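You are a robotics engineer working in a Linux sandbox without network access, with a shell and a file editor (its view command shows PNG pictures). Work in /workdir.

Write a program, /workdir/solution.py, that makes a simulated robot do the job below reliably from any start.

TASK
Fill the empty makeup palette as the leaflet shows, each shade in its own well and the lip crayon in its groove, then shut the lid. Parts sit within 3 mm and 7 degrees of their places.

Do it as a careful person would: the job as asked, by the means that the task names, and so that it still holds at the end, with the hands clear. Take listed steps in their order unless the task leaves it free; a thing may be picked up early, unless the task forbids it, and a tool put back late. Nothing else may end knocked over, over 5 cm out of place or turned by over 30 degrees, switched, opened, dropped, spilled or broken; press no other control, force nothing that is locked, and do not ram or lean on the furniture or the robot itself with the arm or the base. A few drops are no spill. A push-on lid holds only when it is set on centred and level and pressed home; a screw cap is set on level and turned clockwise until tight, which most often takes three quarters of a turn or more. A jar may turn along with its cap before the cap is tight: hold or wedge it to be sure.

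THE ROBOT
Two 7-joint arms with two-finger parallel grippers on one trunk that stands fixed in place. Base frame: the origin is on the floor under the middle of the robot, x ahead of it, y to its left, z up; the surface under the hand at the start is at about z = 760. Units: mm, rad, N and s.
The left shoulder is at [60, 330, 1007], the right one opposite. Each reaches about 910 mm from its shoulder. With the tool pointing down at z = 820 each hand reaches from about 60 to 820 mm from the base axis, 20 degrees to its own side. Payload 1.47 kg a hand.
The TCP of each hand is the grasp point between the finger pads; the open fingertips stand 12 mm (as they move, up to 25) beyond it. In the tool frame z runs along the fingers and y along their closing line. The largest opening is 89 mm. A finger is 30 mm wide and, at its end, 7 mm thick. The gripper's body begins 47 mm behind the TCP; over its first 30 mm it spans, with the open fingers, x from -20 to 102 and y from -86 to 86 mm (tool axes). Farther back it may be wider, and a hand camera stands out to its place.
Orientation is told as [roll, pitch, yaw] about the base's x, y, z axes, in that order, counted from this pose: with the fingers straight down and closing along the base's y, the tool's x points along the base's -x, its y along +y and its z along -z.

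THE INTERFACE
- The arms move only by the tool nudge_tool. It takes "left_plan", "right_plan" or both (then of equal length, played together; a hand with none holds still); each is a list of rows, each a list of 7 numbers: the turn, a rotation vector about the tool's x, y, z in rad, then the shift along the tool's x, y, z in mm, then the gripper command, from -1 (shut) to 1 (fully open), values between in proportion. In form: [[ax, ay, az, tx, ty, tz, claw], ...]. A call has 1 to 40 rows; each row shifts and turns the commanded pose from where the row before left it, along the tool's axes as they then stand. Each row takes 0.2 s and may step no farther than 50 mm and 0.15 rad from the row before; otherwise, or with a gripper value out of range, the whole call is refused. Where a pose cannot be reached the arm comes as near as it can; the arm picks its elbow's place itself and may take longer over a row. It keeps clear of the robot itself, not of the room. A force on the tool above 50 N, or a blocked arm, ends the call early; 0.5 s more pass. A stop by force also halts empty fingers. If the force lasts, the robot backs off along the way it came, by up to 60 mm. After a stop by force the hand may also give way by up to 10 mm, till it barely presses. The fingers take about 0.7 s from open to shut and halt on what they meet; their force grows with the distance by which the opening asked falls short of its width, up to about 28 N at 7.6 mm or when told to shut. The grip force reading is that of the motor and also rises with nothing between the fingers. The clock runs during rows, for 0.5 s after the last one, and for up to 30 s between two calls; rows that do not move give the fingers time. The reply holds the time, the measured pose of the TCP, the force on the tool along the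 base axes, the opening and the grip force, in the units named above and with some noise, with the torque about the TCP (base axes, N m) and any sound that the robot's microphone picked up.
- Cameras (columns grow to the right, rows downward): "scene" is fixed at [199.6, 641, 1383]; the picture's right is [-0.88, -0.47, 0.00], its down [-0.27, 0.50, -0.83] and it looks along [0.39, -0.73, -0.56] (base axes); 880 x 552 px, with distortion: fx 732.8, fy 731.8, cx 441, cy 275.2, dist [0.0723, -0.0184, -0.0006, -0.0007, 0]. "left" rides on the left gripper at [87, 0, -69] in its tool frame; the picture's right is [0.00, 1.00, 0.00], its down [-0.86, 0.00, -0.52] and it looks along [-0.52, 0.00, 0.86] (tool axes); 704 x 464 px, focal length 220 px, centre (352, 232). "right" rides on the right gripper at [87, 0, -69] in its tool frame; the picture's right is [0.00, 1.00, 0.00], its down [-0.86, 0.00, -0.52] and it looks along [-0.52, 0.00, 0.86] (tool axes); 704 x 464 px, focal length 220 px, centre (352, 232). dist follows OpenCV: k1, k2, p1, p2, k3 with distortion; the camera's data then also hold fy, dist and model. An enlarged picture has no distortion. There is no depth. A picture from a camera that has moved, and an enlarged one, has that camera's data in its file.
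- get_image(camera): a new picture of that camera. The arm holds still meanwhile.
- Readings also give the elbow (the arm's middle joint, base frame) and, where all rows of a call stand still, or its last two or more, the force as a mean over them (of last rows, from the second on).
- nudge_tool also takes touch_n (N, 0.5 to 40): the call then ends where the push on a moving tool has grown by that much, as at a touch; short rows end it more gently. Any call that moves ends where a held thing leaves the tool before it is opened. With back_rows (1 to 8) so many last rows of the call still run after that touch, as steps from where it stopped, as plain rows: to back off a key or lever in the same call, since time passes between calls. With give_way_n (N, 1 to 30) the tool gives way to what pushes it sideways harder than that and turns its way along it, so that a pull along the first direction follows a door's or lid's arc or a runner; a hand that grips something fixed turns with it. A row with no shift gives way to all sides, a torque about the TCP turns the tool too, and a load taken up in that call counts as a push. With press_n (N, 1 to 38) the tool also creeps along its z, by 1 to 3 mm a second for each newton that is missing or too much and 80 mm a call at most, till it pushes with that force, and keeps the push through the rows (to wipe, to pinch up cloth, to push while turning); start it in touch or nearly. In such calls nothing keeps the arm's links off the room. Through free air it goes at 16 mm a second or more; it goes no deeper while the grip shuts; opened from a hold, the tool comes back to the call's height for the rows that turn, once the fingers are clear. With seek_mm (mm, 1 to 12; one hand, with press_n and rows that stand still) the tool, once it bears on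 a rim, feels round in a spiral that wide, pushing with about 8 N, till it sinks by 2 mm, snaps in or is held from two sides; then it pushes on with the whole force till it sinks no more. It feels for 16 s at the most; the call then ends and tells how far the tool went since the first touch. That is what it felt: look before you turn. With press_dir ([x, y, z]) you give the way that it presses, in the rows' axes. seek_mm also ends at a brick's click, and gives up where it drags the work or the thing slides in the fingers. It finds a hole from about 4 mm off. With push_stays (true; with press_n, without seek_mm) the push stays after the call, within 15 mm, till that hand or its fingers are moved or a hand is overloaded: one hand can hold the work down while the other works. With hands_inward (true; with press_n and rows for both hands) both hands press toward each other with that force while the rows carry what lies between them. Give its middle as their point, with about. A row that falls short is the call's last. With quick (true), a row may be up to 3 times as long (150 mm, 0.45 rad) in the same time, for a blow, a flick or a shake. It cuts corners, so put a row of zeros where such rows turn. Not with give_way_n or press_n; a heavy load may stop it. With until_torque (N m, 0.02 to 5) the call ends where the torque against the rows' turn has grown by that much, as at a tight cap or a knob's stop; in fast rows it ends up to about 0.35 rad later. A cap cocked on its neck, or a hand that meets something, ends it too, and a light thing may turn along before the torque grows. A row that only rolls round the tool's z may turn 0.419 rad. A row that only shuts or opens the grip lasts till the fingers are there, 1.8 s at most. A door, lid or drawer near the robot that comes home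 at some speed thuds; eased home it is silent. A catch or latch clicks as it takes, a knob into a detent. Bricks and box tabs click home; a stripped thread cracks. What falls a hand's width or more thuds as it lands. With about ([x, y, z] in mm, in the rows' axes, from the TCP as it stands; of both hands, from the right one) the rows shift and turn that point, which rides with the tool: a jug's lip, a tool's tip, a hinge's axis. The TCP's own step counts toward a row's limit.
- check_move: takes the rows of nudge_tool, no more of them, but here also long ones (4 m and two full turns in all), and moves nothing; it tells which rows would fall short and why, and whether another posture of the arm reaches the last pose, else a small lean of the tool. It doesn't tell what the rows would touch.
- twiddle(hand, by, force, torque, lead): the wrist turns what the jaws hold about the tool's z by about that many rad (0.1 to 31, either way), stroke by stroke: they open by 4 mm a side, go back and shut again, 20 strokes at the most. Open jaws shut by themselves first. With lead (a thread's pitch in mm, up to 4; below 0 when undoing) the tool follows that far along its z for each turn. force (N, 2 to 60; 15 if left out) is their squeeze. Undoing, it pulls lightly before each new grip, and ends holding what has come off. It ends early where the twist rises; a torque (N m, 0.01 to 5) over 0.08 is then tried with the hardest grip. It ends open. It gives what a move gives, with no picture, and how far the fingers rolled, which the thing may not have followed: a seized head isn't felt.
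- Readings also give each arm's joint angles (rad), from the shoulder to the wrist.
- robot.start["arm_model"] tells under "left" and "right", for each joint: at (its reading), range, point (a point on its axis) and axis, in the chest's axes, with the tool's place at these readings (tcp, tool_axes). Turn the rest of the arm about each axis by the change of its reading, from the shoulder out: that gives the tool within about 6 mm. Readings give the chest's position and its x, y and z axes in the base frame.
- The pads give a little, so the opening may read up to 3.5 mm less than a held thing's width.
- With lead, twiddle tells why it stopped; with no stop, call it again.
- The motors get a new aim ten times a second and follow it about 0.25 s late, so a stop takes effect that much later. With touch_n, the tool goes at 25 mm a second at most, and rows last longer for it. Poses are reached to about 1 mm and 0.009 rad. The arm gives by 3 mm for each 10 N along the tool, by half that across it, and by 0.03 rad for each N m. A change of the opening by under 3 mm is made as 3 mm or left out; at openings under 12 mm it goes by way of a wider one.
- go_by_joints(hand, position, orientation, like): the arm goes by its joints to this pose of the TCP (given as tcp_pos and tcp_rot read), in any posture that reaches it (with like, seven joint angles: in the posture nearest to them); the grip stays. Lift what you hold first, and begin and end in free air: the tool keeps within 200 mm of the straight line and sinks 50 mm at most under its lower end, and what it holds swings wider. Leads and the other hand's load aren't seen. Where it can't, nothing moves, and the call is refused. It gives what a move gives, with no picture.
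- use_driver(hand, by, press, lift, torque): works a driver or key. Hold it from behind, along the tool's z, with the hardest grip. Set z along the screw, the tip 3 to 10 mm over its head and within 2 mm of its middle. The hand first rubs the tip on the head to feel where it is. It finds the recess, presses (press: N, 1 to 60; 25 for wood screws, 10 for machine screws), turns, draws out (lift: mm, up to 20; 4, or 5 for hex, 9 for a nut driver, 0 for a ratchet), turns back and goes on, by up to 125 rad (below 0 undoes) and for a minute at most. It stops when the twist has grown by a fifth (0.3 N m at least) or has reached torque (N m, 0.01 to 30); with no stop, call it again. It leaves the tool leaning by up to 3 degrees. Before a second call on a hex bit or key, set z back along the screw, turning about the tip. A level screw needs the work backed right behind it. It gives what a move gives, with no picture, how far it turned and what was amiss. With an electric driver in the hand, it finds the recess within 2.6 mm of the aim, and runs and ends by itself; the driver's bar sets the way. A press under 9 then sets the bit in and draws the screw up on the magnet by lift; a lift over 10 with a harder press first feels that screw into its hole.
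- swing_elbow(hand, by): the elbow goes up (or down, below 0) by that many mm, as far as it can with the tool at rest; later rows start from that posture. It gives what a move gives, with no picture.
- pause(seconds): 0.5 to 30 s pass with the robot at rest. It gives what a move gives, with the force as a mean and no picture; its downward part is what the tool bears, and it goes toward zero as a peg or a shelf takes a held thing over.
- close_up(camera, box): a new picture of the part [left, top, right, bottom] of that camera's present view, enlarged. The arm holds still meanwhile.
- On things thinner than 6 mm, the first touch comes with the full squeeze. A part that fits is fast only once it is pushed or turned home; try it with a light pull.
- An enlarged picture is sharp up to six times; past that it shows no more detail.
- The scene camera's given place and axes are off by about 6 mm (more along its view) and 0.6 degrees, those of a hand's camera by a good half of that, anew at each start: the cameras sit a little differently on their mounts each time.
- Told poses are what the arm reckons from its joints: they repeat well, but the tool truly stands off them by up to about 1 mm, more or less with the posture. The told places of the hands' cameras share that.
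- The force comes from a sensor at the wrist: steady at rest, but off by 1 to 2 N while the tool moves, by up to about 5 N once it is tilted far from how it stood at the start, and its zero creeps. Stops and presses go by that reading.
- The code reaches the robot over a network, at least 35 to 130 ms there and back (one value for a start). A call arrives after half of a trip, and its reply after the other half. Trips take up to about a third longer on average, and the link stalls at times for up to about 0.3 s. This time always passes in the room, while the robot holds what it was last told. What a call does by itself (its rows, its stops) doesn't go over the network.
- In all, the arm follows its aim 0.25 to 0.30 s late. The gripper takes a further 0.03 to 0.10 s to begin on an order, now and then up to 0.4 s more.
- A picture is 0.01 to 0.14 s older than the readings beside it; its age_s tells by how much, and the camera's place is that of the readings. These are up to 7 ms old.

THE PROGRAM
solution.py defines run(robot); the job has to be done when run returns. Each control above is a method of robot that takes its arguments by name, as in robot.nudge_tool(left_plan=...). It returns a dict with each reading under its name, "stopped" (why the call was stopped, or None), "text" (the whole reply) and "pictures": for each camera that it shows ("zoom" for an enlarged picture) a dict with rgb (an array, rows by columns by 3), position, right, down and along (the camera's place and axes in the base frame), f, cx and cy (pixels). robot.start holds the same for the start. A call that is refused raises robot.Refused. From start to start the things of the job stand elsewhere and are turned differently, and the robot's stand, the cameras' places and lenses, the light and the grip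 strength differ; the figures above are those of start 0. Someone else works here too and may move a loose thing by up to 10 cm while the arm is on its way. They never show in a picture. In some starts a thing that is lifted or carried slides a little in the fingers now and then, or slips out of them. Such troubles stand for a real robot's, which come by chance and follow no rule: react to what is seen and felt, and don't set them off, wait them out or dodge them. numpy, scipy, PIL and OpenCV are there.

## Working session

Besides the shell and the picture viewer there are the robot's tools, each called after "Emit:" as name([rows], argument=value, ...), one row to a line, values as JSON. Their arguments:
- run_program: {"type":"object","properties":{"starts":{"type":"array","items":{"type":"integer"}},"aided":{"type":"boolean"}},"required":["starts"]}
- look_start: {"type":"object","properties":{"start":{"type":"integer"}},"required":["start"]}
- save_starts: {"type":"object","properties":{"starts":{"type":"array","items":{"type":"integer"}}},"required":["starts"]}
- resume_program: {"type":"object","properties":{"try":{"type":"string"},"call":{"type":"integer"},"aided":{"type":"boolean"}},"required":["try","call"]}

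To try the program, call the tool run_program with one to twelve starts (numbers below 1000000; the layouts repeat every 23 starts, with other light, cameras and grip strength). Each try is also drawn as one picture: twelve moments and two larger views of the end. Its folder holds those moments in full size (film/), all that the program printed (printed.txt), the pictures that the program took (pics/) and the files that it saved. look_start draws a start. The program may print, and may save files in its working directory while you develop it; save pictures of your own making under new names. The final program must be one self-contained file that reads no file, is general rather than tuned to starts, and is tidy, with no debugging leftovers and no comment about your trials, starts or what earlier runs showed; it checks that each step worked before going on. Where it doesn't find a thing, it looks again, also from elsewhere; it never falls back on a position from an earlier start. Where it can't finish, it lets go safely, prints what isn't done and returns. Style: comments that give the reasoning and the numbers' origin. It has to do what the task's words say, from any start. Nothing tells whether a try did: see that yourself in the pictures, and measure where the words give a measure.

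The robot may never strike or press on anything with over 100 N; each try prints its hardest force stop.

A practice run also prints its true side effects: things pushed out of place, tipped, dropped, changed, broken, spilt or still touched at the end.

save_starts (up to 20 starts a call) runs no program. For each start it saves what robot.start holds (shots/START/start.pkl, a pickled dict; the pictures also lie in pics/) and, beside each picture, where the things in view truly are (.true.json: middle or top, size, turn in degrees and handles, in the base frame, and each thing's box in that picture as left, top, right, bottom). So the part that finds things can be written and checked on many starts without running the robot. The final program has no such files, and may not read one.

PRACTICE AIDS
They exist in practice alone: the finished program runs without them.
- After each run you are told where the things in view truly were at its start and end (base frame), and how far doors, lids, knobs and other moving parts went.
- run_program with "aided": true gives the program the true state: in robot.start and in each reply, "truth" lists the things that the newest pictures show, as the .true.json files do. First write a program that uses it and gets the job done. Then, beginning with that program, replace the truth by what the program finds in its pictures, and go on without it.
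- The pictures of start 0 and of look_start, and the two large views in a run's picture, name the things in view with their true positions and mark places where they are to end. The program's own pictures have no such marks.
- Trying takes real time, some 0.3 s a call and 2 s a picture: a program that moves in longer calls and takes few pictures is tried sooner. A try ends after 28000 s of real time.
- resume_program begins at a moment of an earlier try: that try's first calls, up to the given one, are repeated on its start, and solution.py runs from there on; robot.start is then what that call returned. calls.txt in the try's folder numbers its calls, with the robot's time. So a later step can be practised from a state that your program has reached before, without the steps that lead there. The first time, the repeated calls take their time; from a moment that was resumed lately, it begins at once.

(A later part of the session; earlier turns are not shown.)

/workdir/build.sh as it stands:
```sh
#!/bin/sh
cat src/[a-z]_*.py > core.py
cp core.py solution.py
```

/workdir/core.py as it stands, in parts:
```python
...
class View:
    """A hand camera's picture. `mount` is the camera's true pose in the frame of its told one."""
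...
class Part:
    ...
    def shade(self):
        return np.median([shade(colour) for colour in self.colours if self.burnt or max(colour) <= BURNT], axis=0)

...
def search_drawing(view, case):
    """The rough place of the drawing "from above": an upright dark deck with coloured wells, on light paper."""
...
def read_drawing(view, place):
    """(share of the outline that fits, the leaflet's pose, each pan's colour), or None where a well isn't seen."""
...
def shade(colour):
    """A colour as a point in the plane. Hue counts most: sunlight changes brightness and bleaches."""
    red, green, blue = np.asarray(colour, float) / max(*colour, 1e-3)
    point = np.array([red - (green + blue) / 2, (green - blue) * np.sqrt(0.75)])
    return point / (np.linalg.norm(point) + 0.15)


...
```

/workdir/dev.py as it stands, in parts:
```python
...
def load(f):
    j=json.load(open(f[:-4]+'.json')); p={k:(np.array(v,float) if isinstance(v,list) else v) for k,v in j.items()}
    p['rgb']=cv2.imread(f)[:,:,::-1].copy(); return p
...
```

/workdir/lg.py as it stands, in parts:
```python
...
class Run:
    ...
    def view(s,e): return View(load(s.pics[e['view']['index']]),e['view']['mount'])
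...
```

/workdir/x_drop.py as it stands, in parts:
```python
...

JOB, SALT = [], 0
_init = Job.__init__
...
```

```bash
cd /workdir; cut -c1-200 runs/057_start70/say.txt; python3 mk_res2.py 056_start73 "[0,1,2,3,4]" 5
```

```text
  leaflet 0.99 [123.62 -91.38  41.48]
  lid seen 120.78 0.68
  round done {2: 0.1, 3: 0.06, 4: 0.12, 5: 0.03, 6: 0.1, 7: 0.13, 8: 0.16, 9: 0.08, 10: 0.0} 9
  likely 1 [([668.0, -69.0, 796.0], 0.94), ([669.0, -68.0, 792.0], 0.92), ([644.0, 41.0, 765.0], 0.83), ([644.0, 41.0, 765.0], 0.82), ([644.0, 42.0, 765.0], 0.82), ([639.0, -150.0, 764.0], 0.81), ([63
  tumbled 0.82 [668.63 -68.45 794.14] 91.27
well 1 [668.63 -68.45 794.14] [ 0.1  -0.03] False 607.7 610.7
  drag [667.68 -76.56 813.72] [21.59 20.83  0.  ] right [667.68 -76.56 834.98  -3.16   0.    -0.  ] 120.0
  dragged [ 0.03  0.23 -4.98] [0.0, -0.3, 1.7]
  lid seen 120.09 0.66
  tumbled 0.75 [677.72 -49.91 794.74] 91.88
well 1 [677.72 -49.91 794.74] [ 0.1  -0.03] False 661.4 664.4
  drag [679.15 -41.64 814.22] [30.   -0.54  0.  ] right [689.09 -39.3  838.65  -3.16   0.1   -0.22] 120.0
  dragged [ 0.12  0.54 -7.55] [0.5, -0.2, 0.6]
  lid seen 120.09 0.68
  tumbled 0.74 [699.88 -57.49 787.77] 176.43
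well 1 [699.88 -57.49 787.77] [ 0.1  -0.03] False 705.5 708.5
  direct inf None None
  drag [699.47 -55.96 794.89] [21.58 20.84  0.  ] right [709.33 -53.43 819.32  -3.16   0.09  -0.22] 120.0
  dragged [-1.41  1.49 -1.22] [-1.2, 0.0, 3.7]
  lid seen 120.78 0.66
  tumbled 0.76 [719.1  -40.77 787.96] 178.15
well 1 [719.1  -40.77 787.96] [ 0.1  -0.03] False 806.7 814.5
  drag [719.14 -41.   794.96] [21.58 20.84  0.  ] right [729.02 -38.52 819.39  -0.02   0.1   -0.22] 120.0
  dragged [ 0.51 -1.33 -3.19] [0.2, 0.1, 0.6]
  lid seen 120.32 0.67
  tumbled 0.67 [726.88 -37.18 787.63] 2.4
well 1 [726.88 -37.18 787.63] [ 0.1  -0.03] False 871.8 875.2
  direct inf None None
  roll 1 21.7 left [719.79 -26.48 812.29   5.31  -0.47  -0.32] [579.63  92.09 794.85   0.79  -0.68   0.68]
  down [-0.63 -0.49 -0.25] [0.6, 0.3, 0.5]
  roll 0 21.04 left [544.96  57.47 794.7    3.93   0.68  -0.68] [552.8   84.84 797.1    5.5   -0.43  -0.43]
  down [-0.4  -0.04 -0.7 ] [0.5, -0.3, 0.1]
well 1 [563.37  74.87 772.24] [ 0.1  -0.03] False 977.4 884.4
  direct inf None None
  by spot 5.95 right [ 682.59 -214.95  773.  ]
  take right [563.38  74.93 772.77] change [-0.04 -0.04  0.53] [ 1.3   1.01 -0.03] 3.0
  down [ 0.71 -0.04  2.05] [0.1, -0.2, 0.9]
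well 1 [ 683.37 -214.74  773.38] [ 0.09 -0.03] False 986.9 1017.6
  direct 1.25 right 42.0
  take right [ 683.91 -214.7   773.  ] change [ 0.04 -0.54 -0.37] [-0.61  0.2   0.23] 3.0
  held [ 0.26  0.74 -0.78] [-0.55 -0.21 -0.08] 2.93
   case [-0.65  0.42  0.13] [ 0.09 -0.05  0.09]
   in [-0.1  -0.19  4.23] drop 0.0
   stir [-0.4   0.41 -0.57] [0.0, -0.2, 0.7]
   case [ 1.31 -0.57  0.02] [ 0.07 -0.2  -0.1 ]
  seat 1 [-0.45 -0.73 -0.06] [ 0.05 -0.03  0.07] 3.0
```

Emit:
resume_program(try="runs/056_start73", call=262, aided=true)

```text
start 73: the program ran to its end; ended at 1018 s after 372 calls; force stops 0; side effects: none; picture: runs/058_start73/film.png
truly, at the start (base frame, mm): refill case middle [714.0, -75.0, 773.0], turned 92.0 degrees; eyeshadow refill middle [535.0, -305.0, 773.0], turned 145.0 degrees; eyeshadow refill middle [544.0, 155.0, 773.0], turned -58.0 degrees; eyeshadow refill middle [509.0, -247.0, 771.0], turned 152.0 degrees; eyeshadow refill middle [708.0, 103.0, 773.0], turned -159.0 degrees; eyeshadow refill middle [693.0, -280.0, 773.0], turned 172.0 degrees; eyeshadow refill middle [587.0, 36.0, 773.0], turned -148.0 degrees; eyeshadow refill middle [645.0, 103.0, 773.0], turned -63.0 degrees; eyeshadow refill middle [613.0, -348.0, 771.0], turned 51.0 degrees; blush refill middle [694.0, 177.0, 773.0], turned -152.0 degrees; blush refill middle [567.0, -162.0, 773.0], turned -127.0 degrees; lip crayon middle [547.0, -70.0, 773.0], turned -90.0 degrees; refill case lid middle [605.0, -78.0, 833.0], turned to 120.0 degrees (shut 0.0, open 120.0)
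truly, at the end (base frame, mm): refill case middle [715.0, -75.0, 773.0], turned 92.0 degrees; eyeshadow refill middle [683.0, -164.0, 781.0], turned -178.0 degrees; eyeshadow refill middle [682.0, -122.0, 781.0], turned -88.0 degrees; eyeshadow refill middle [681.0, -80.0, 781.0], turned -179.0 degrees; eyeshadow refill middle [679.0, -38.0, 781.0], turned -178.0 degrees; eyeshadow refill middle [729.0, -163.0, 781.0], turned -178.0 degrees; eyeshadow refill middle [728.0, -120.0, 781.0], turned -178.0 degrees; eyeshadow refill middle [645.0, 103.0, 773.0], turned -63.0 degrees; eyeshadow refill middle [614.0, -349.0, 771.0], turned 51.0 degrees; blush refill middle [694.0, 177.0, 773.0], turned -152.0 degrees; blush refill middle [567.0, -162.0, 773.0], turned -127.0 degrees; lip crayon middle [547.0, -70.0, 773.0], turned -90.0 degrees; palette leaflet middle [900.0, 5.0, 893.0], turned -90.0 degrees; refill case lid middle [606.0, -78.0, 833.0], turned to 120.0 degrees (shut 0.0, open 120.0); project board middle [652.0, -70.0, 765.0], turned -90.0 degrees; brush washing bowl middle [871.0, 303.0, 788.0], turned 1.0 degrees
truly, parts that move: refill case lid turns from 0 (shut) to 120 (open) degrees: 120 at the start, 84.6 to 120 on the way, 120 at the end; mirror light knob turns from 0 (shut) to 120 (open) degrees: 0 at the start, 0 to 0 on the way, 0 at the end; mirror head turns from 0 (shut) to 180 (open) degrees: 0 at the start, 0 to 0 on the way, 0 at the end
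True
```

```bash
cd /workdir; cut -c1-200 runs/058_start73/say.txt
```

```text
  leaflet 0.97 [121.29 -71.24  41.73]
  lid seen 120.09 0.8
  round done {6: 0.21, 7: 0.09, 8: 0.21, 9: 0.01, 10: 0.0} 5
  likely 5 [([642.0, 18.0, 765.0], 0.85), ([642.0, 19.0, 764.0], 0.85), ([642.0, 18.0, 765.0], 0.84), ([605.0, -3.0, 770.0], 0.83), ([646.0, -173.0, 765.0], 0.77), ([612.0, 1.0, 768.0], 0.77), ([645.0
  tumbled 0.47 [640.84  -2.14 766.84] 82.55
  tumbled 0.77 [603.35  -2.02 773.42] 178.77
well 5 [603.35  -2.02 773.42] [-0.02 -0.03] False 555.9 559.6
lid right [543.34 -80.37 911.23   0.03   0.    -0.  ] [632.74 -77.74 936.76   0.03   0.    -0.  ]
  swung 17 18 [-0.7, 0.0, -1.3]
  lid seen 85.02 0.75
  roll 1 20.67 left [588.86  -8.11 795.54   3.52   0.36  -0.87] [554.65  12.82 797.1    1.57   0.61  -0.  ]
  width 0.0
TROUBLE the grip missed
  lid seen 85.25 0.74
  tumbled 0.24 [627.99  22.01 795.24] 115.4
  round done {6: 0.2, 7: 0.09, 8: 0.19, 9: 0.01, 10: 0.0} 5
  likely 5 [([557.0, 49.0, 778.0], 0.88), ([488.0, -89.0, 770.0], 0.62), ([489.0, 235.0, 795.0], 0.6), ([489.0, 229.0, 773.0], 0.6), ([489.0, -18.0, 765.0], 0.59), ([488.0, -41.0, 785.0], 0.58)]
  tumbled 0.74 [556.61  49.46 773.25] 177.03
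well 5 [556.61  49.46 773.25] [-0.01 -0.04] False 823.8 831.4
lid right [685.97 -77.06 925.67   0.03   0.04  -0.11] [602.41 -79.54 908.7    0.03   0.04  -0.11]
  swung 17 18 [0.2, 0.4, -1.2]
  lid seen 120.32 0.8
  direct inf None None
  roll 1 21.29 left [541.22  44.92 795.14   3.53   0.3   -0.91] [539.46  98.87 797.1    0.79   0.43  -0.43]
  down [ 0.04 -0.57 -0.  ] [0.2, -0.2, 2.7]
  roll 0 20.65 left [570.48 129.12 797.24   3.92  -0.43   0.43] [543.53 102.94 794.85   3.93   0.68  -0.68]
  down [0.57 0.96 1.25] [0.1, -0.9, 1.5]
well 5 [555.76 114.74 771.31] [ 0.02 -0.04] False 937.7 856.5
  direct 1.85 right 42.0
  take right [555.12 114.77 773.  ] change [0.49 0.46 1.68] [-0.62  0.77 -0.05] 2.86
  held [ 0.29 -0.74  1.69] [ 0.45 -0.01 -0.09] 2.86
   case [ 0.13 -0.97  0.34] [0.21 0.24 0.02]
   in [-0.05 -0.06  4.4 ] drop 0.89
   stir [ 0.25  0.44 -0.1 ] [-2.8, -0.8, 2.6]
   case [ 0.27 -0.12 -0.  ] [ 0.1  -0.23  0.03]
  seat 5 [ 0.06 -0.75 -0.1 ] [ 0.05 -0.01  0.23] 3.0
```

```bash
cd /workdir && sed -i 's/^JOB, SALT = \[\], 0/JOB, SALT = [], 1/' x_drop.py && ./build.sh && cat x_drop.py >> solution.py && python3 -m py_compile solution.py && rm -rf runs/054_start73/pics runs/056_start7*/pics
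```

```text
(no output)
```

Emit:
run_program(starts=[101,102,103,104,110,116], aided=true)

```text
start 101: the program crashed; ended at 3208 s after 2190 calls; force stops 0; side effects: none; picture: runs/059_start101/film.png
truly, at the start (base frame, mm): refill case middle [637.0, 80.0, 773.0], turned -90.0 degrees; eyeshadow refill middle [548.0, -205.0, 770.0], turned 48.0 degrees; eyeshadow refill middle [494.0, 318.0, 773.0], turned -99.0 degrees; eyeshadow refill middle [584.0, -95.0, 773.0], turned -29.0 degrees; eyeshadow refill middle [518.0, 171.0, 773.0], turned -65.0 degrees; eyeshadow refill middle [620.0, 232.0, 773.0], turned 18.0 degrees; eyeshadow refill middle [719.0, 323.0, 773.0], turned -162.0 degrees; eyeshadow refill middle [464.0, 62.0, 772.0], turned 104.0 degrees; eyeshadow refill middle [694.0, -180.0, 773.0], turned 31.0 degrees; blush refill middle [462.0, 243.0, 772.0], turned 42.0 degrees; blush refill middle [462.0, -101.0, 772.0], turned 144.0 degrees; lip crayon middle [524.0, 43.0, 773.0], turned 77.0 degrees; project board middle [602.0, 80.0, 765.0], turned -90.0 degrees; refill case lid middle [746.0, 80.0, 833.0], turned to 120.0 degrees (shut 0.0, open 120.0)
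truly, at the end (base frame, mm): refill case middle [637.0, 80.0, 773.0], turned -90.0 degrees; eyeshadow refill middle [672.0, 168.0, 781.0], turned 0.0 degrees; eyeshadow refill middle [672.0, 126.0, 781.0], turned -180.0 degrees; eyeshadow refill middle [667.0, 48.0, 787.0], turned -51.0 degrees; eyeshadow refill middle [518.0, 171.0, 773.0], turned -65.0 degrees; eyeshadow refill middle [620.0, 232.0, 773.0], turned 18.0 degrees; eyeshadow refill middle [719.0, 323.0, 773.0], turned -162.0 degrees; eyeshadow refill middle [464.0, 62.0, 772.0], turned 104.0 degrees; eyeshadow refill middle [694.0, -180.0, 773.0], turned 31.0 degrees; blush refill middle [461.0, 243.0, 772.0], turned 42.0 degrees; blush refill middle [462.0, -101.0, 772.0], turned 144.0 degrees; lip crayon middle [524.0, 43.0, 773.0], turned 77.0 degrees; swatch card middle [765.0, -360.0, 760.0], turned -84.0 degrees; palette lid middle [795.0, -465.0, 771.0], turned to -0.0 degrees (shut 0.0, open 135.0); eyeshadow palette middle [795.0, -465.0, 764.0], turned -35.0 degrees; eyeshadow pot lid middle [876.0, -454.0, 780.0], turned -90.0 degrees
truly, parts that move: refill case lid turns from 0 (shut) to 120 (open) degrees: 120 at the start, 120 to 120 on the way, 120 at the end; mirror light knob turns from 0 (shut) to 120 (open) degrees: 0 at the start, 0 to 0 on the way, 0 at the end; mirror head turns from 0 (shut) to 180 (open) degrees: 0 at the start, 0 to 0 on the way, 0 at the end; palette lid turns from 0 (shut) to 135 (open) degrees: -0 at the start, -0 to -0 on the way, -0 at the end
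Traceback (most recent call last):
  File "solution.py", line 2231, in run
    _run(robot)
    ~~~~^^^^^^^
  File "solution.py", line 2143, in run
    undone = job.run()
  File "solution.py", line 2130, in run
    self.persist(lambda: well in self.seated or self.fill(well), lambda: well in self.seated, tries=8)
    ~~~~~~~~~~~~^^^^^^^^^^^^^^^^^^^^^^^^^^^^^^^^^^^^^^^^^^^^^^^^^^^^^^^^^^^^^^^^^^^^^^^^^^^^^^^^^^^^^^
  File "solution.py", line 2111, in persist
    self.recover()
    ~~~~~~~~~~~~^^
  File "solution.py", line 2103, in recover
    self.miss(part, part.pose)
    ~~~~~~~~~^^^^^^^^^^^^^^^^^
  File "solution.py", line 1692, in miss
    self.scan(near[:3, 3])
    ~~~~~~~~~^^^^^^^^^^^^^
  File "solution.py", line 1652, in scan
    patches += self.scan_patch(middle, offset)
               ~~~~~~~~~~~~~~~^^^^^^^^^^^^^^^^
  File "solution.py", line 1625, in scan_patch
    view = self.overlook((*middle, BOARD + 10), 3.3, offset)
  File "solution.py", line 2280, in _capped
    raise RuntimeError("harness time cap")
RuntimeError: harness time cap

start 102: the program ran to its end; ended at 1366 s after 836 calls; force stops 0; side effects: none; picture: runs/059_start102/film.png
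truly, at the start (base frame, mm): refill case middle [587.0, 30.0, 773.0], turned -90.0 degrees; eyeshadow refill middle [494.0, -21.0, 773.0], turned -92.0 degrees; eyeshadow refill middle [404.0, 59.0, 770.0], turned 89.0 degrees; eyeshadow refill middle [635.0, -163.0, 773.0], turned 124.0 degrees; eyeshadow refill middle [461.0, 228.0, 773.0], turned -169.0 degrees; eyeshadow refill middle [659.0, -239.0, 773.0], turned 74.0 degrees; eyeshadow refill middle [668.0, 201.0, 773.0], turned 13.0 degrees; eyeshadow refill middle [518.0, 284.0, 773.0], turned 27.0 degrees; eyeshadow refill middle [508.0, -229.0, 773.0], turned -61.0 degrees; blush refill middle [409.0, 222.0, 771.0], turned -76.0 degrees; blush refill middle [434.0, -138.0, 773.0], turned 124.0 degrees; lip crayon middle [457.0, 120.0, 773.0], turned 81.0 degrees; project board middle [552.0, 30.0, 765.0], turned -90.0 degrees; refill case lid middle [696.0, 30.0, 833.0], turned to 120.0 degrees (shut 0.0, open 120.0)
truly, at the end (base frame, mm): refill case middle [587.0, 30.0, 773.0], turned -90.0 degrees; eyeshadow refill middle [622.0, 118.0, 781.0], turned -90.0 degrees; eyeshadow refill middle [622.0, 76.0, 781.0], turned 180.0 degrees; eyeshadow refill middle [622.0, 34.0, 781.0], turned 180.0 degrees; eyeshadow refill middle [622.0, -8.0, 781.0], turned 180.0 degrees; eyeshadow refill middle [577.0, 117.0, 781.0], turned 90.0 degrees; eyeshadow refill middle [577.0, 76.0, 781.0], turned 0.0 degrees; eyeshadow refill middle [577.0, 33.0, 781.0], turned -1.0 degrees; eyeshadow refill middle [576.0, -9.0, 781.0], turned -90.0 degrees; blush refill middle [622.0, -56.0, 781.0], turned -76.0 degrees; blush refill middle [577.0, -56.0, 781.0], turned 124.0 degrees; lip crayon middle [541.0, 54.0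, 781.0], turned 90.0 degrees; bangle middle [583.0, 404.0, 765.0], turned -125.0 degrees; swatch card middle [715.0, -410.0, 760.0], turned -84.0 degrees; palette lid middle [745.0, -515.0, 771.0], turned to -0.0 degrees (shut 0.0, open 135.0); eyeshadow palette middle [745.0, -515.0, 764.0], turned -35.0 degrees
truly, parts that move: refill case lid turns from 0 (shut) to 120 (open) degrees: 120 at the start, -0 to 120 on the way, -0 at the end; palette lid turns from 0 (shut) to 135 (open) degrees: -0 at the start, -0 to -0 on the way, -0 at the end; mirror light knob turns from 0 (shut) to 120 (open) degrees: 0 at the start, 0 to 0 on the way, 0 at the end; mirror head turns from 0 (shut) to 180 (open) degrees: 0 at the start, 0 to 0 on the way, 0 at the end

start 103: the program ran to its end; ended at 1333 s after 769 calls; force stops 0; side effects: none; picture: runs/059_start103/film.png
truly, at the start (base frame, mm): refill case middle [637.0, -70.0, 773.0], turned -90.0 degrees; eyeshadow refill middle [534.0, -322.0, 773.0], turned 65.0 degrees; eyeshadow refill middle [564.0, 96.0, 773.0], turned -143.0 degrees; eyeshadow refill middle [515.0, -157.0, 773.0], turned 143.0 degrees; eyeshadow refill middle [656.0, 171.0, 773.0], turned 10.0 degrees; eyeshadow refill middle [650.0, -264.0, 773.0], turned -22.0 degrees; eyeshadow refill middle [641.0, 85.0, 773.0], turned -154.0 degrees; eyeshadow refill middle [479.0, 199.0, 773.0], turned -151.0 degrees; eyeshadow refill middle [588.0, -358.0, 770.0], turned -111.0 degrees; blush refill middle [505.0, 83.0, 773.0], turned -131.0 degrees; blush refill middle [480.0, -297.0, 773.0], turned 92.0 degrees; lip crayon middle [497.0, -70.0, 773.0], turned -90.0 degrees; project board middle [602.0, -70.0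, 765.0], turned -90.0 degrees; bangle middle [639.0, 310.0, 765.0], turned -125.0 degrees; refill case lid middle [746.0, -70.0, 833.0], turned to 120.0 degrees (shut 0.0, open 120.0)
truly, at the end (base frame, mm): refill case middle [638.0, -72.0, 773.0], turned -90.0 degrees; eyeshadow refill middle [672.0, 16.0, 781.0], turned 90.0 degrees; eyeshadow refill middle [672.0, -25.0, 781.0], turned -90.0 degrees; eyeshadow refill middle [672.0, -67.0, 781.0], turned -180.0 degrees; eyeshadow refill middle [673.0, -110.0, 781.0], turned 0.0 degrees; eyeshadow refill middle [627.0, 16.0, 781.0], turned 0.0 degrees; eyeshadow refill middle [626.0, -26.0, 781.0], turned 180.0 degrees; eyeshadow refill middle [627.0, -68.0, 781.0], turned -180.0 degrees; eyeshadow refill middle [627.0, -110.0, 781.0], turned -90.0 degrees; blush refill middle [673.0, -157.0, 781.0], turned -179.0 degrees; blush refill middle [627.0, -157.0, 781.0], turned 92.0 degrees; lip crayon middle [591.0, -48.0, 781.0], turned -90.0 degrees; bangle middle [639.0, 310.0, 765.0], turned -125.0 degrees
truly, parts that move: refill case lid turns from 0 (shut) to 120 (open) degrees: 120 at the start, -0 to 120 on the way, -0 at the end; mirror light knob turns from 0 (shut) to 120 (open) degrees: 0 at the start, 0 to 0 on the way, 0 at the end; mirror head turns from 0 (shut) to 180 (open) degrees: 0 at the start, 0 to 0 on the way, 0 at the end; palette lid turns from 0 (shut) to 135 (open) degrees: -0 at the start, -0 to -0 on the way, -0 at the end

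start 104: the program ran to its end; ended at 1295 s after 793 calls; force stops 0; side effects: none; picture: runs/059_start104/film.png
truly, at the start (base frame, mm): refill case middle [687.0, -70.0, 773.0], turned -90.0 degrees; eyeshadow refill middle [664.0, -257.0, 773.0], turned 127.0 degrees; eyeshadow refill middle [718.0, 145.0, 773.0], turned -127.0 degrees; eyeshadow refill middle [514.0, -163.0, 772.0], turned 35.0 degrees; eyeshadow refill middle [738.0, 221.0, 769.0], turned -55.0 degrees; eyeshadow refill middle [512.0, -222.0, 772.0], turned 16.0 degrees; eyeshadow refill middle [553.0, 36.0, 773.0], turned 55.0 degrees; eyeshadow refill middle [627.0, 149.0, 773.0], turned -118.0 degrees; eyeshadow refill middle [562.0, -295.0, 773.0], turned 147.0 degrees; blush refill middle [677.0, 203.0, 772.0], turned -5.0 degrees; blush refill middle [628.0, -360.0, 767.0], turned 5.0 degrees; lip crayon middle [578.0, -113.0, 773.0], turned 107.0 degrees; project board middle [652.0, -70.0, 765.0], turned -90.0 degrees; refill case lid middle [796.0, -70.0, 833.0], turned to 120.0 degrees (shut 0.0, open 120.0); bangle middle [725.0, 367.0, 765.0], turned -58.0 degrees
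truly, at the end (base frame, mm): refill case middle [687.0, -70.0, 773.0], turned -90.0 degrees; eyeshadow refill middle [723.0, 18.0, 781.0], turned 90.0 degrees; eyeshadow refill middle [723.0, -24.0, 781.0], turned -90.0 degrees; eyeshadow refill middle [722.0, -67.0, 781.0], turned -180.0 degrees; eyeshadow refill middle [722.0, -109.0, 781.0], turned -90.0 degrees; eyeshadow refill middle [677.0, 18.0, 781.0], turned 90.0 degrees; eyeshadow refill middle [677.0, -25.0, 781.0], turned 90.0 degrees; eyeshadow refill middle [676.0, -67.0, 781.0], turned 90.0 degrees; eyeshadow refill middle [676.0, -108.0, 781.0], turned 180.0 degrees; blush refill middle [722.0, -155.0, 781.0], turned -8.0 degrees; blush refill middle [676.0, -156.0, 781.0], turned 5.0 degrees; lip crayon middle [642.0, -46.0, 781.0], turned 90.0 degrees; bangle middle [725.0, 367.0, 765.0], turned -58.0 degrees
truly, parts that move: refill case lid turns from 0 (shut) to 120 (open) degrees: 120 at the start, -0 to 120 on the way, -0 at the end; mirror light knob turns from 0 (shut) to 120 (open) degrees: 0 at the start, 0 to 0 on the way, 0 at the end; mirror head turns from 0 (shut) to 180 (open) degrees: 0 at the start, 0 to 0 on the way, 0 at the end; palette lid turns from 0 (shut) to 135 (open) degrees: -0 at the start, -0 to -0 on the way, -0 at the end

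start 110: the program ran to its end; ended at 1507 s after 943 calls; force stops 0; side effects: none; picture: runs/059_start110/film.png
truly, at the start (base frame, mm): refill case middle [608.0, -108.0, 773.0], turned 89.0 degrees; eyeshadow refill middle [505.0, -254.0, 773.0], turned 18.0 degrees; eyeshadow refill middle [436.0, 0.0, 773.0], turned 167.0 degrees; eyeshadow refill middle [486.0, -361.0, 773.0], turned 180.0 degrees; eyeshadow refill middle [545.0, 83.0, 773.0], turned -173.0 degrees; eyeshadow refill middle [642.0, -269.0, 773.0], turned -90.0 degrees; eyeshadow refill middle [413.0, 60.0, 772.0], turned 133.0 degrees; eyeshadow refill middle [479.0, 136.0, 773.0], turned 131.0 degrees; eyeshadow refill middle [657.0, -402.0, 767.0], turned -41.0 degrees; blush refill middle [488.0, 64.0, 773.0], turned -132.0 degrees; blush refill middle [424.0, -110.0, 773.0], turned -178.0 degrees; lip crayon middle [422.0, -228.0, 773.0], turned -86.0 degrees; refill case lid middle [500.0, -106.0, 833.0], turned to 120.0 degrees (shut 0.0, open 120.0); project board middle [552.0, -101.0, 765.0], turned -90.0 degrees; bangle middle [629.0, 238.0, 765.0], turned -79.0 degrees; palette leaflet middle [800.0, -45.0, 893.0], turned -90.0 degrees
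truly, at the end (base frame, mm): refill case middle [608.0, -108.0, 773.0], turned 89.0 degrees; eyeshadow refill middle [572.0, -195.0, 781.0], turned 90.0 degrees; eyeshadow refill middle [573.0, -154.0, 781.0], turned -1.0 degrees; eyeshadow refill middle [574.0, -111.0, 781.0], turned 179.0 degrees; eyeshadow refill middle [574.0, -69.0, 781.0], turned 179.0 degrees; eyeshadow refill middle [619.0, -196.0, 781.0], turned -91.0 degrees; eyeshadow refill middle [619.0, -153.0, 781.0], turned 179.0 degrees; eyeshadow refill middle [620.0, -111.0, 781.0], turned 89.0 degrees; eyeshadow refill middle [620.0, -69.0, 781.0], turned -1.0 degrees; blush refill middle [574.0, -22.0, 781.0], turned -74.0 degrees; blush refill middle [620.0, -24.0, 781.0], turned -149.0 degrees; lip crayon middle [655.0, -133.0, 781.0], turned -91.0 degrees; bangle middle [629.0, 238.0, 765.0], turned -79.0 degrees; swatch card middle [715.0, -560.0, 760.0], turned -84.0 degrees
truly, parts that move: refill case lid turns from 0 (shut) to 120 (open) degrees: 120 at the start, -0 to 120 on the way, -0 at the end; mirror light knob turns from 0 (shut) to 120 (open) degrees: 0 at the start, 0 to 0 on the way, 0 at the end; mirror head turns from 0 (shut) to 180 (open) degrees: 0 at the start, 0 to 0 on the way, 0 at the end; palette lid turns from 0 (shut) to 135 (open) degrees: -0 at the start, -0 to -0 on the way, -0 at the end

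start 116: the program ran to its end; ended at 1678 s after 989 calls; force stops 0; side effects: none; picture: runs/059_start116/film.png
truly, at the start (base frame, mm): refill case middle [712.0, -55.0, 773.0], turned 89.0 degrees; eyeshadow refill middle [773.0, -347.0, 771.0], turned -54.0 degrees; eyeshadow refill middle [579.0, 70.0, 773.0], turned 146.0 degrees; eyeshadow refill middle [541.0, -282.0, 773.0], turned 40.0 degrees; eyeshadow refill middle [600.0, 220.0, 767.0], turned -74.0 degrees; eyeshadow refill middle [597.0, -344.0, 772.0], turned -149.0 degrees; eyeshadow refill middle [567.0, 154.0, 773.0], turned -117.0 degrees; eyeshadow refill middle [667.0, 142.0, 773.0], turned 88.0 degrees; eyeshadow refill middle [543.0, -218.0, 773.0], turned -49.0 degrees; blush refill middle [719.0, 168.0, 773.0], turned -11.0 degrees; blush refill middle [621.0, -273.0, 773.0], turned -76.0 degrees; lip crayon middle [525.0, -37.0, 773.0], turned -75.0 degrees; refill case lid middle [603.0, -53.0, 833.0], turned to 120.0 degrees (shut 0.0, open 120.0); project board middle [652.0, -70.0, 765.0], turned -90.0 degrees; bangle middle [677.0, 310.0, 765.0], turned -89.0 degrees
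truly, at the end (base frame, mm): refill case middle [713.0, -55.0, 773.0], turned 90.0 degrees; eyeshadow refill middle [677.0, -143.0, 781.0], turned -1.0 degrees; eyeshadow refill middle [678.0, -101.0, 781.0], turned 180.0 degrees; eyeshadow refill middle [678.0, -59.0, 781.0], turned -90.0 degrees; eyeshadow refill middle [678.0, -17.0, 781.0], turned -91.0 degrees; eyeshadow refill middle [724.0, -144.0, 781.0], turned -91.0 degrees; eyeshadow refill middle [724.0, -101.0, 781.0], turned -90.0 degrees; eyeshadow refill middle [724.0, -59.0, 781.0], turned 90.0 degrees; eyeshadow refill middle [725.0, -18.0, 781.0], turned 179.0 degrees; blush refill middle [679.0, 31.0, 781.0], turned -11.0 degrees; blush refill middle [725.0, 30.0, 781.0], turned -76.0 degrees; lip crayon middle [759.0, -80.0, 781.0], turned 89.0 degrees; bangle middle [677.0, 310.0, 765.0], turned -89.0 degrees
truly, parts that move: refill case lid turns from 0 (shut) to 120 (open) degrees: 120 at the start, -0 to 120 on the way, -0 at the end; mirror head turns from 0 (shut) to 180 (open) degrees: 0 at the start, 0 to 0 on the way, 0 at the end; mirror light knob turns from 0 (shut) to 120 (open) degrees: 0 at the start, 0 to 0 on the way, 0 at the end; silver hair clip arm turns from 0 (shut) to 24 (open) degrees: -0 at the start, -0 to -0 on the way, -0 at the end
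```

```bash
cd /workdir; for d in runs/059*; do echo "== $d"; grep "DROP\|TROUBLE\|tumbled\|roll\|not there\|drag " $d/say.txt | grep -v "on purpose" | cut -c1-70 | awk '{ if ($1=="roll") print "  roll",$2; else if ($1=="tumbled") print "  t",$2; else if ($1=="drag") print " drag"; else print }' | tr '\n' ';' | cut -c1-1100; echo; cat $d/printed.txt; done
```

```text
== runs/059_start101
  t 0.45;  t 0.37;DROP square True [ 575.4 -127.6  832.7] 0.0 313.0;  t 0.35;  t 0.35;  t 0.35;  t 0.33;  t 0.36;  t 0.32;  t 0.33;  t 0.45;  t 0.34;  t 0.35;TROUBLE the left arm was stopped in row 7 (left hand): the held thing ;  t 0.35;  t 0.35;  t 0.33;  t 0.33;  t 0.34;  t 0.36;  t 0.34;  t 0.34;  t 0.37;  t 0.36;DROP square False [647.4  33.1 827.1] 0.0 1556.4;  t 0.33;  t 0.32;  t 0.29;  t 0.33;  t 0.37;  t 0.35;  t 0.32;  t 0.34;  t 0.34;  t 0.35;DROP square False [673.2  86.5 828.4] 0.0 2362.5;  t 0.31;  t 0.32;  t 0.28;  t 0.34;  t 0.36;  t 0.36;  t 0.27;

Traceback (most recent call last):
  File "solution.py", line 2231, in run
    _run(robot)
    ~~~~^^^^^^^
  File "solution.py", line 2143, in run
    undone = job.run()
  File "solution.py", line 2130, in run
    self.persist(lambda: well in self.seated or self.fill(well), lambda: well in self.seated, tries=8)
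    ~~~~~~~~~~~~^^^^^^^^^^^^^^^^^^^^^^^^^^^^^^^^^^^^^^^^^^^^^^^^^^^^^^^^^^^^^^^^^^^^^^^^^^^^^^^^^^^^^^
  File "solution.py", line 2111, in persist
    self.recover()
    ~~~~~~~~~~~~^^
  File "solution.py", line 2103, in recover
    self.miss(part, part.pose)
    ~~~~~~~~~^^^^^^^^^^^^^^^^^
  File "solution.py", line 1692, in miss
    self.scan(near[:3, 3])
    ~~~~~~~~~^^^^^^^^^^^^^
  File "solution.py", line 1652, in scan
    patches += self.scan_patch(middle, offset)
               ~~~~~~~~~~~~~~~^^^^^^^^^^^^^^^^
  File "solution.py", line 1625, in scan_patch
    view = self.overlook((*middle, BOARD + 10), 3.3, offset)
  File "solution.py", line 2280, in _capped
    raise RuntimeError("harness time cap")
RuntimeError: harness time cap
== runs/059_start102
TROUBLE seen close up, the pan is of another shade;DROP square False [425.1  68.1 818.4] 0.0 156.5;  t 0.75;  roll 1;DROP square True [480.1  74.1 839.6] 0.0 352.7;  t 0.72;  roll 1;  roll 0;DROP square False [467.5  35.9 820.9] 0.0 442.0;  t 0.74;DROP square False [621.8 117.9 828.4] 0.0 612.9;  roll 1;  roll 0;DROP square False [457.9 -67.6 827.1] 0.0 719.0;  t 0.72;  roll 1;  roll 0;  not there;

== runs/059_start103
TROUBLE the part slipped out;DROP square False [625.2  17.3 826.9] 0.0 210.7;DROP round False [ 673.3 -156.7  823.5] 0.0 499.8;DROP round True [ 664.5 -149.8  850.4] 0.0 528.5;  t 0.78;  roll 1;DROP round True [ 565.7 -147.1  828.2] 0.0 590.0;  t 0.33;  t 0.68;  roll 1;DROP round False [ 496.  -129.4  817.2] 0.0 773.2;  t 0.66;  roll 1;  roll 0;TROUBLE the pan doesn't show face up;  t 0.68;  roll 1;  roll 0;

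== runs/059_start104
DROP square True [ 676.7 -200.7  834.3] 0.0 114.3; drag;DROP square False [625.3 145.6 820.9] 0.0 306.2;  t 0.48;  t 0.7;  roll 1;TROUBLE the grip missed;  t 0.22;  t 0.73;  roll 1;  roll 0;TROUBLE the left arm was stopped in row 16 (left hand): the held thing;DROP square False [654.6  -9.3 828.3] 0.0 715.3;DROP square True [661.5  -3.8 829.8] 0.0 787.6;DROP square True [652.9  39.4 833.3] 0.0 891.6;TROUBLE the right arm was stopped in row 5 (right hand): the held thin;

== runs/059_start110
DROP square True [ 489.5 -270.7  829.3] 0.0 96.5;DROP square True [564.   58.5 830.3] 0.0 173.6;DROP square False [571.  -96.9 829.6] 0.0 215.9;  t 0.68;  roll 1;  roll 0;DROP square False [459.7 113.  817.1] 0.0 367.9;  t 0.75;  roll 1;  roll 0;DROP square True [572.4 -35.9 832.6] 0.0 681.5;  not there;

== runs/059_start116
DROP square False [ 709.6 -213.7  831.6] 0.0 96.5;  t 0.42;  t 0.43;  t 0.44;  t 0.43;  t 0.43;  t 0.44;  t 0.41;  t 0.44;DROP square True [ 574.7 -270.6  831.1] 0.0 482.2;DROP square True [ 664.6 -174.6  828.4] 0.0 509.3;  t 0.44;  t 0.63;  roll 1;  roll 0;DROP square False [ 570.5 -294.1  820.1] 0.0 709.1;DROP square True [ 611.6 -247.   830.8] 0.0 743.8;  t 0.68;  roll 1;  roll 0;TROUBLE the part has slid too far in the fingers;TROUBLE the part has slid too far in the fingers;
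```

```bash
cd /workdir; grep -v "tumbled\|  likely" runs/059_start101/say.txt | cut -c1-170 | head -48; echo; grep -m3 "round done" runs/059_start116/say.txt | cut -c1-170;  grep -m3 "round done" runs/059_start102/say.txt | cut -c1-170
```

```text
  calibrated 1.25
  leaflet 0.94 [148.94 -76.93  41.41]
  lid seen 119.86 0.79
  round done {0: 0.2, 1: 0.06, 2: 0.12, 3: 0.03, 4: 0.42, 5: 0.1, 6: 0.2, 7: 0.11, 8: 0.12, 9: 0.06, 10: 0.0} 11
  round done {0: 0.2, 1: 0.05, 2: 0.12, 3: 0.03, 4: 0.41, 5: 0.1, 6: 0.24, 7: 0.11, 8: 0.12, 9: 0.05, 10: 0.0} 11
  round done {0: 0.2, 1: 0.11, 2: 0.12, 3: 0.03, 4: 0.42, 5: 0.1, 6: 0.23, 7: 0.1, 8: 0.12, 9: 0.07, 10: 0.0} 11
case [637.31  80.4  780.  ] -0.07 [array([0.07, 0.44, 6.66]), array([3.39, 2.26, 3.32])]
well 0 [ 547.37 -204.66  770.17] [ 0.2  -0.02] False 290.7 293.7
  direct 4.55 left 42.0
  take left [ 549.07 -203.69  770.59] change [ 1.9  -0.6   0.23] [-1.29  0.27 -0.11] 3.0
DROP square True [ 575.4 -127.6  832.7] 0.0 313.0
TROUBLE dropped on purpose
  lid seen 119.63 0.77
  round done {0: 0.21, 1: 0.12, 2: 0.12, 3: 0.03, 4: 0.41, 5: 0.1, 6: 0.22, 7: 0.11, 8: 0.12, 9: 0.07, 10: 0.0} 11
  round done {0: 0.2, 1: 0.13, 2: 0.12, 3: 0.03, 4: 0.42, 5: 0.11, 6: 0.24, 7: 0.11, 8: 0.12, 9: 0.07, 10: 0.0} 11
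  round done {0: 0.21, 1: 0.13, 2: 0.12, 3: 0.03, 4: 0.41, 5: 0.1, 6: 0.23, 7: 0.11, 8: 0.12, 9: 0.07, 10: 0.0} 11
well 0 [ 554.99 -141.11  772.61] [ 0.2  -0.03] False 729.4 732.4
  direct 1.87 left 42.0
  take left [ 555.82 -141.11  773.  ] change [0.43 0.72 0.38] [-0.54  0.7  -0.15] 3.0
    stop: stopped in row 7 (left hand): the held thing left the tool; the commanded pose is now the measured one
TROUBLE the left arm was stopped in row 7 (left hand): the held thing left the tool; the commanded pose is now the measured one
  lid seen 119.86 0.79
  round done {0: 0.22, 1: 0.12, 2: 0.12, 3: 0.03, 4: 0.42, 5: 0.11, 6: 0.23, 7: 0.11, 8: 0.12, 9: 0.07, 10: 0.0} 11
  round done {0: 0.22, 1: 0.12, 2: 0.12, 3: 0.03, 4: 0.41, 5: 0.11, 6: 0.23, 7: 0.11, 8: 0.12, 9: 0.07, 10: 0.0} 11
  round done {0: 0.22, 1: 0.12, 2: 0.12, 3: 0.03, 4: 0.41, 5: 0.11, 6: 0.23, 7: 0.11, 8: 0.12, 9: 0.07, 10: 0.0} 11
well 0 [601.85   3.11 787.55] [ 0.22 -0.  ] False 1438.0 1445.9
  direct 1.85 left 42.0
  take left [602.82   3.64 787.31] change [-0.07  1.1  -0.22] [ 1.1   0.93 -0.27] 3.0
  held [ 0.39 -0.69 -0.34] [ 0.01  0.   -0.01] 2.81
   case [-0.51  0.21  0.17] [ 0.05 -0.01  0.  ]
   in [-0.14 -0.45  0.01] drop 0.0
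   case [ 0.58 -0.38  0.46] [0.16 0.02 0.15]
  seat 0 [-0.16  0.01 -0.02] [-0.03  0.01 -0.32] 3.0
well 1 [494.22 318.65 772.28] [ 0.11 -0.05] False 1491.8 1455.2
  direct 1.61 left 42.0
  take left [494.62 318.63 773.  ] change [0.39 0.03 0.72] [-0.81 -1.   -0.3 ] 3.0
  held [ 0.03  0.15 -0.36] [ 1.73  0.17 -0.2 ] 2.84
   case [-0.68  0.37 -0.06] [ 0.11 -0.08 -0.11]
   in [ 0.25 -0.09  0.03] drop 0.0
   case [-0.12 -1.19  0.02] [ 0.08 -0.13  0.14]
  seat 1 [-0.09 -0.09 -0.01] [ 0.   -0.02  0.49] 3.0
well 2 [587.43 -87.32 770.36] [ 0.11 -0.05] False 1522.1 1530.4
  direct 1.54 left 42.0
  take left [588.55 -87.35 772.14] change [1.08 0.45 1.75] [0.7  1.38 0.15] 3.0
DROP square False [647.4  33.1 827.1] 0.0 1556.4
TROUBLE dropped on purpose
  lid seen 119.63 0.77
  round done {2: 0.13, 3: 0.03, 4: 0.41, 5: 0.1, 6: 0.23, 7: 0.11, 8: 0.12, 9: 0.07, 10: 0.0} 9

  round done {0: 0.18, 1: 0.07, 2: 0.1, 3: 0.06, 4: 0.08, 5: 0.03, 6: 0.08, 7: 0.14, 8: 0.15, 9: 0.09, 10: 0.0} 11
  round done {1: 0.07, 2: 0.1, 3: 0.06, 4: 0.08, 5: 0.03, 6: 0.08, 7: 0.13, 8: 0.15, 9: 0.08, 10: 0.0} 10
  round done {3: 0.06, 4: 0.08, 5: 0.03, 6: 0.08, 7: 0.14, 8: 0.15, 9: 0.09, 10: 0.0} 8
  round done {1: 0.07, 2: 0.13, 3: 0.03, 4: 0.1, 5: 0.06, 6: 0.08, 7: 0.09, 9: 0.07, 10: 0.0} 9
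  round done {1: 0.15, 2: 0.13, 3: 0.05, 4: 0.1, 5: 0.06, 6: 0.08, 7: 0.09, 8: 0.22, 9: 0.07, 10: 0.0} 10
  round done {1: 0.15, 2: 0.13, 3: 0.05, 4: 0.1, 5: 0.06, 6: 0.08, 7: 0.09, 8: 0.18, 9: 0.07, 10: 0.0} 10
```

```bash
cd /workdir && cat > t_101.py <<'EOF'
from lg import *
r=Run('059_start101')
e=[e for e in r.log if e['what']=='lid'][0]; case=e['case']; k=e['view']['index']
mounts={x['view']['hand']:x['view']['mount'] for x in r.log if x['view']}
a,b=(View(load(r.pics[i]),mounts['right']) for i in (k-2,k-1))
sh,pose,cols=read_drawing(b,search_drawing(a,case))
print(np.c_[cols,[shade(c) for c in cols]])
ims=[b.rgb]
for e in r.log:
    if e['what']=='search':
        for kind,p,q,c in e['result']:
            if np.linalg.norm(p[:2,3]-(620,232))<15 and len(ims)<4:
                print(c,shade(c)); ims.append(r.view(e).rgb)
ims=[cv2.resize(i.astype(np.uint8),(560,370)) for i in ims]
cv2.imwrite('t_73.png',np.vstack([np.hstack(ims[:2]),np.hstack(ims[2:4])])[...,::-1])
EOF
./build.sh; python3 t_101.py
```

```text
[[ 0.94  0.9   0.79  0.34  0.35]
 [ 0.85  0.7   0.38  0.58  0.5 ]
 [ 0.52  0.4   0.32  0.63  0.27]
 [ 0.5   0.24  0.23  0.78  0.01]
 [ 0.59  0.44  0.68  0.09 -0.66]
 [ 0.39  0.49  0.73 -0.54 -0.5 ]
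 [ 0.38  0.65  0.64 -0.73  0.04]
 [ 0.4   0.52  0.31 -0.06  0.7 ]
 [ 0.81  0.54  0.6   0.65 -0.14]
 [ 0.9   0.59  0.38  0.7   0.31]]
[96.25 48.46 85.82] [ 0.5  -0.56]
[89.97 44.72 81.23] [ 0.49 -0.57]
[100.88  50.71  89.44] [ 0.51 -0.55]
```

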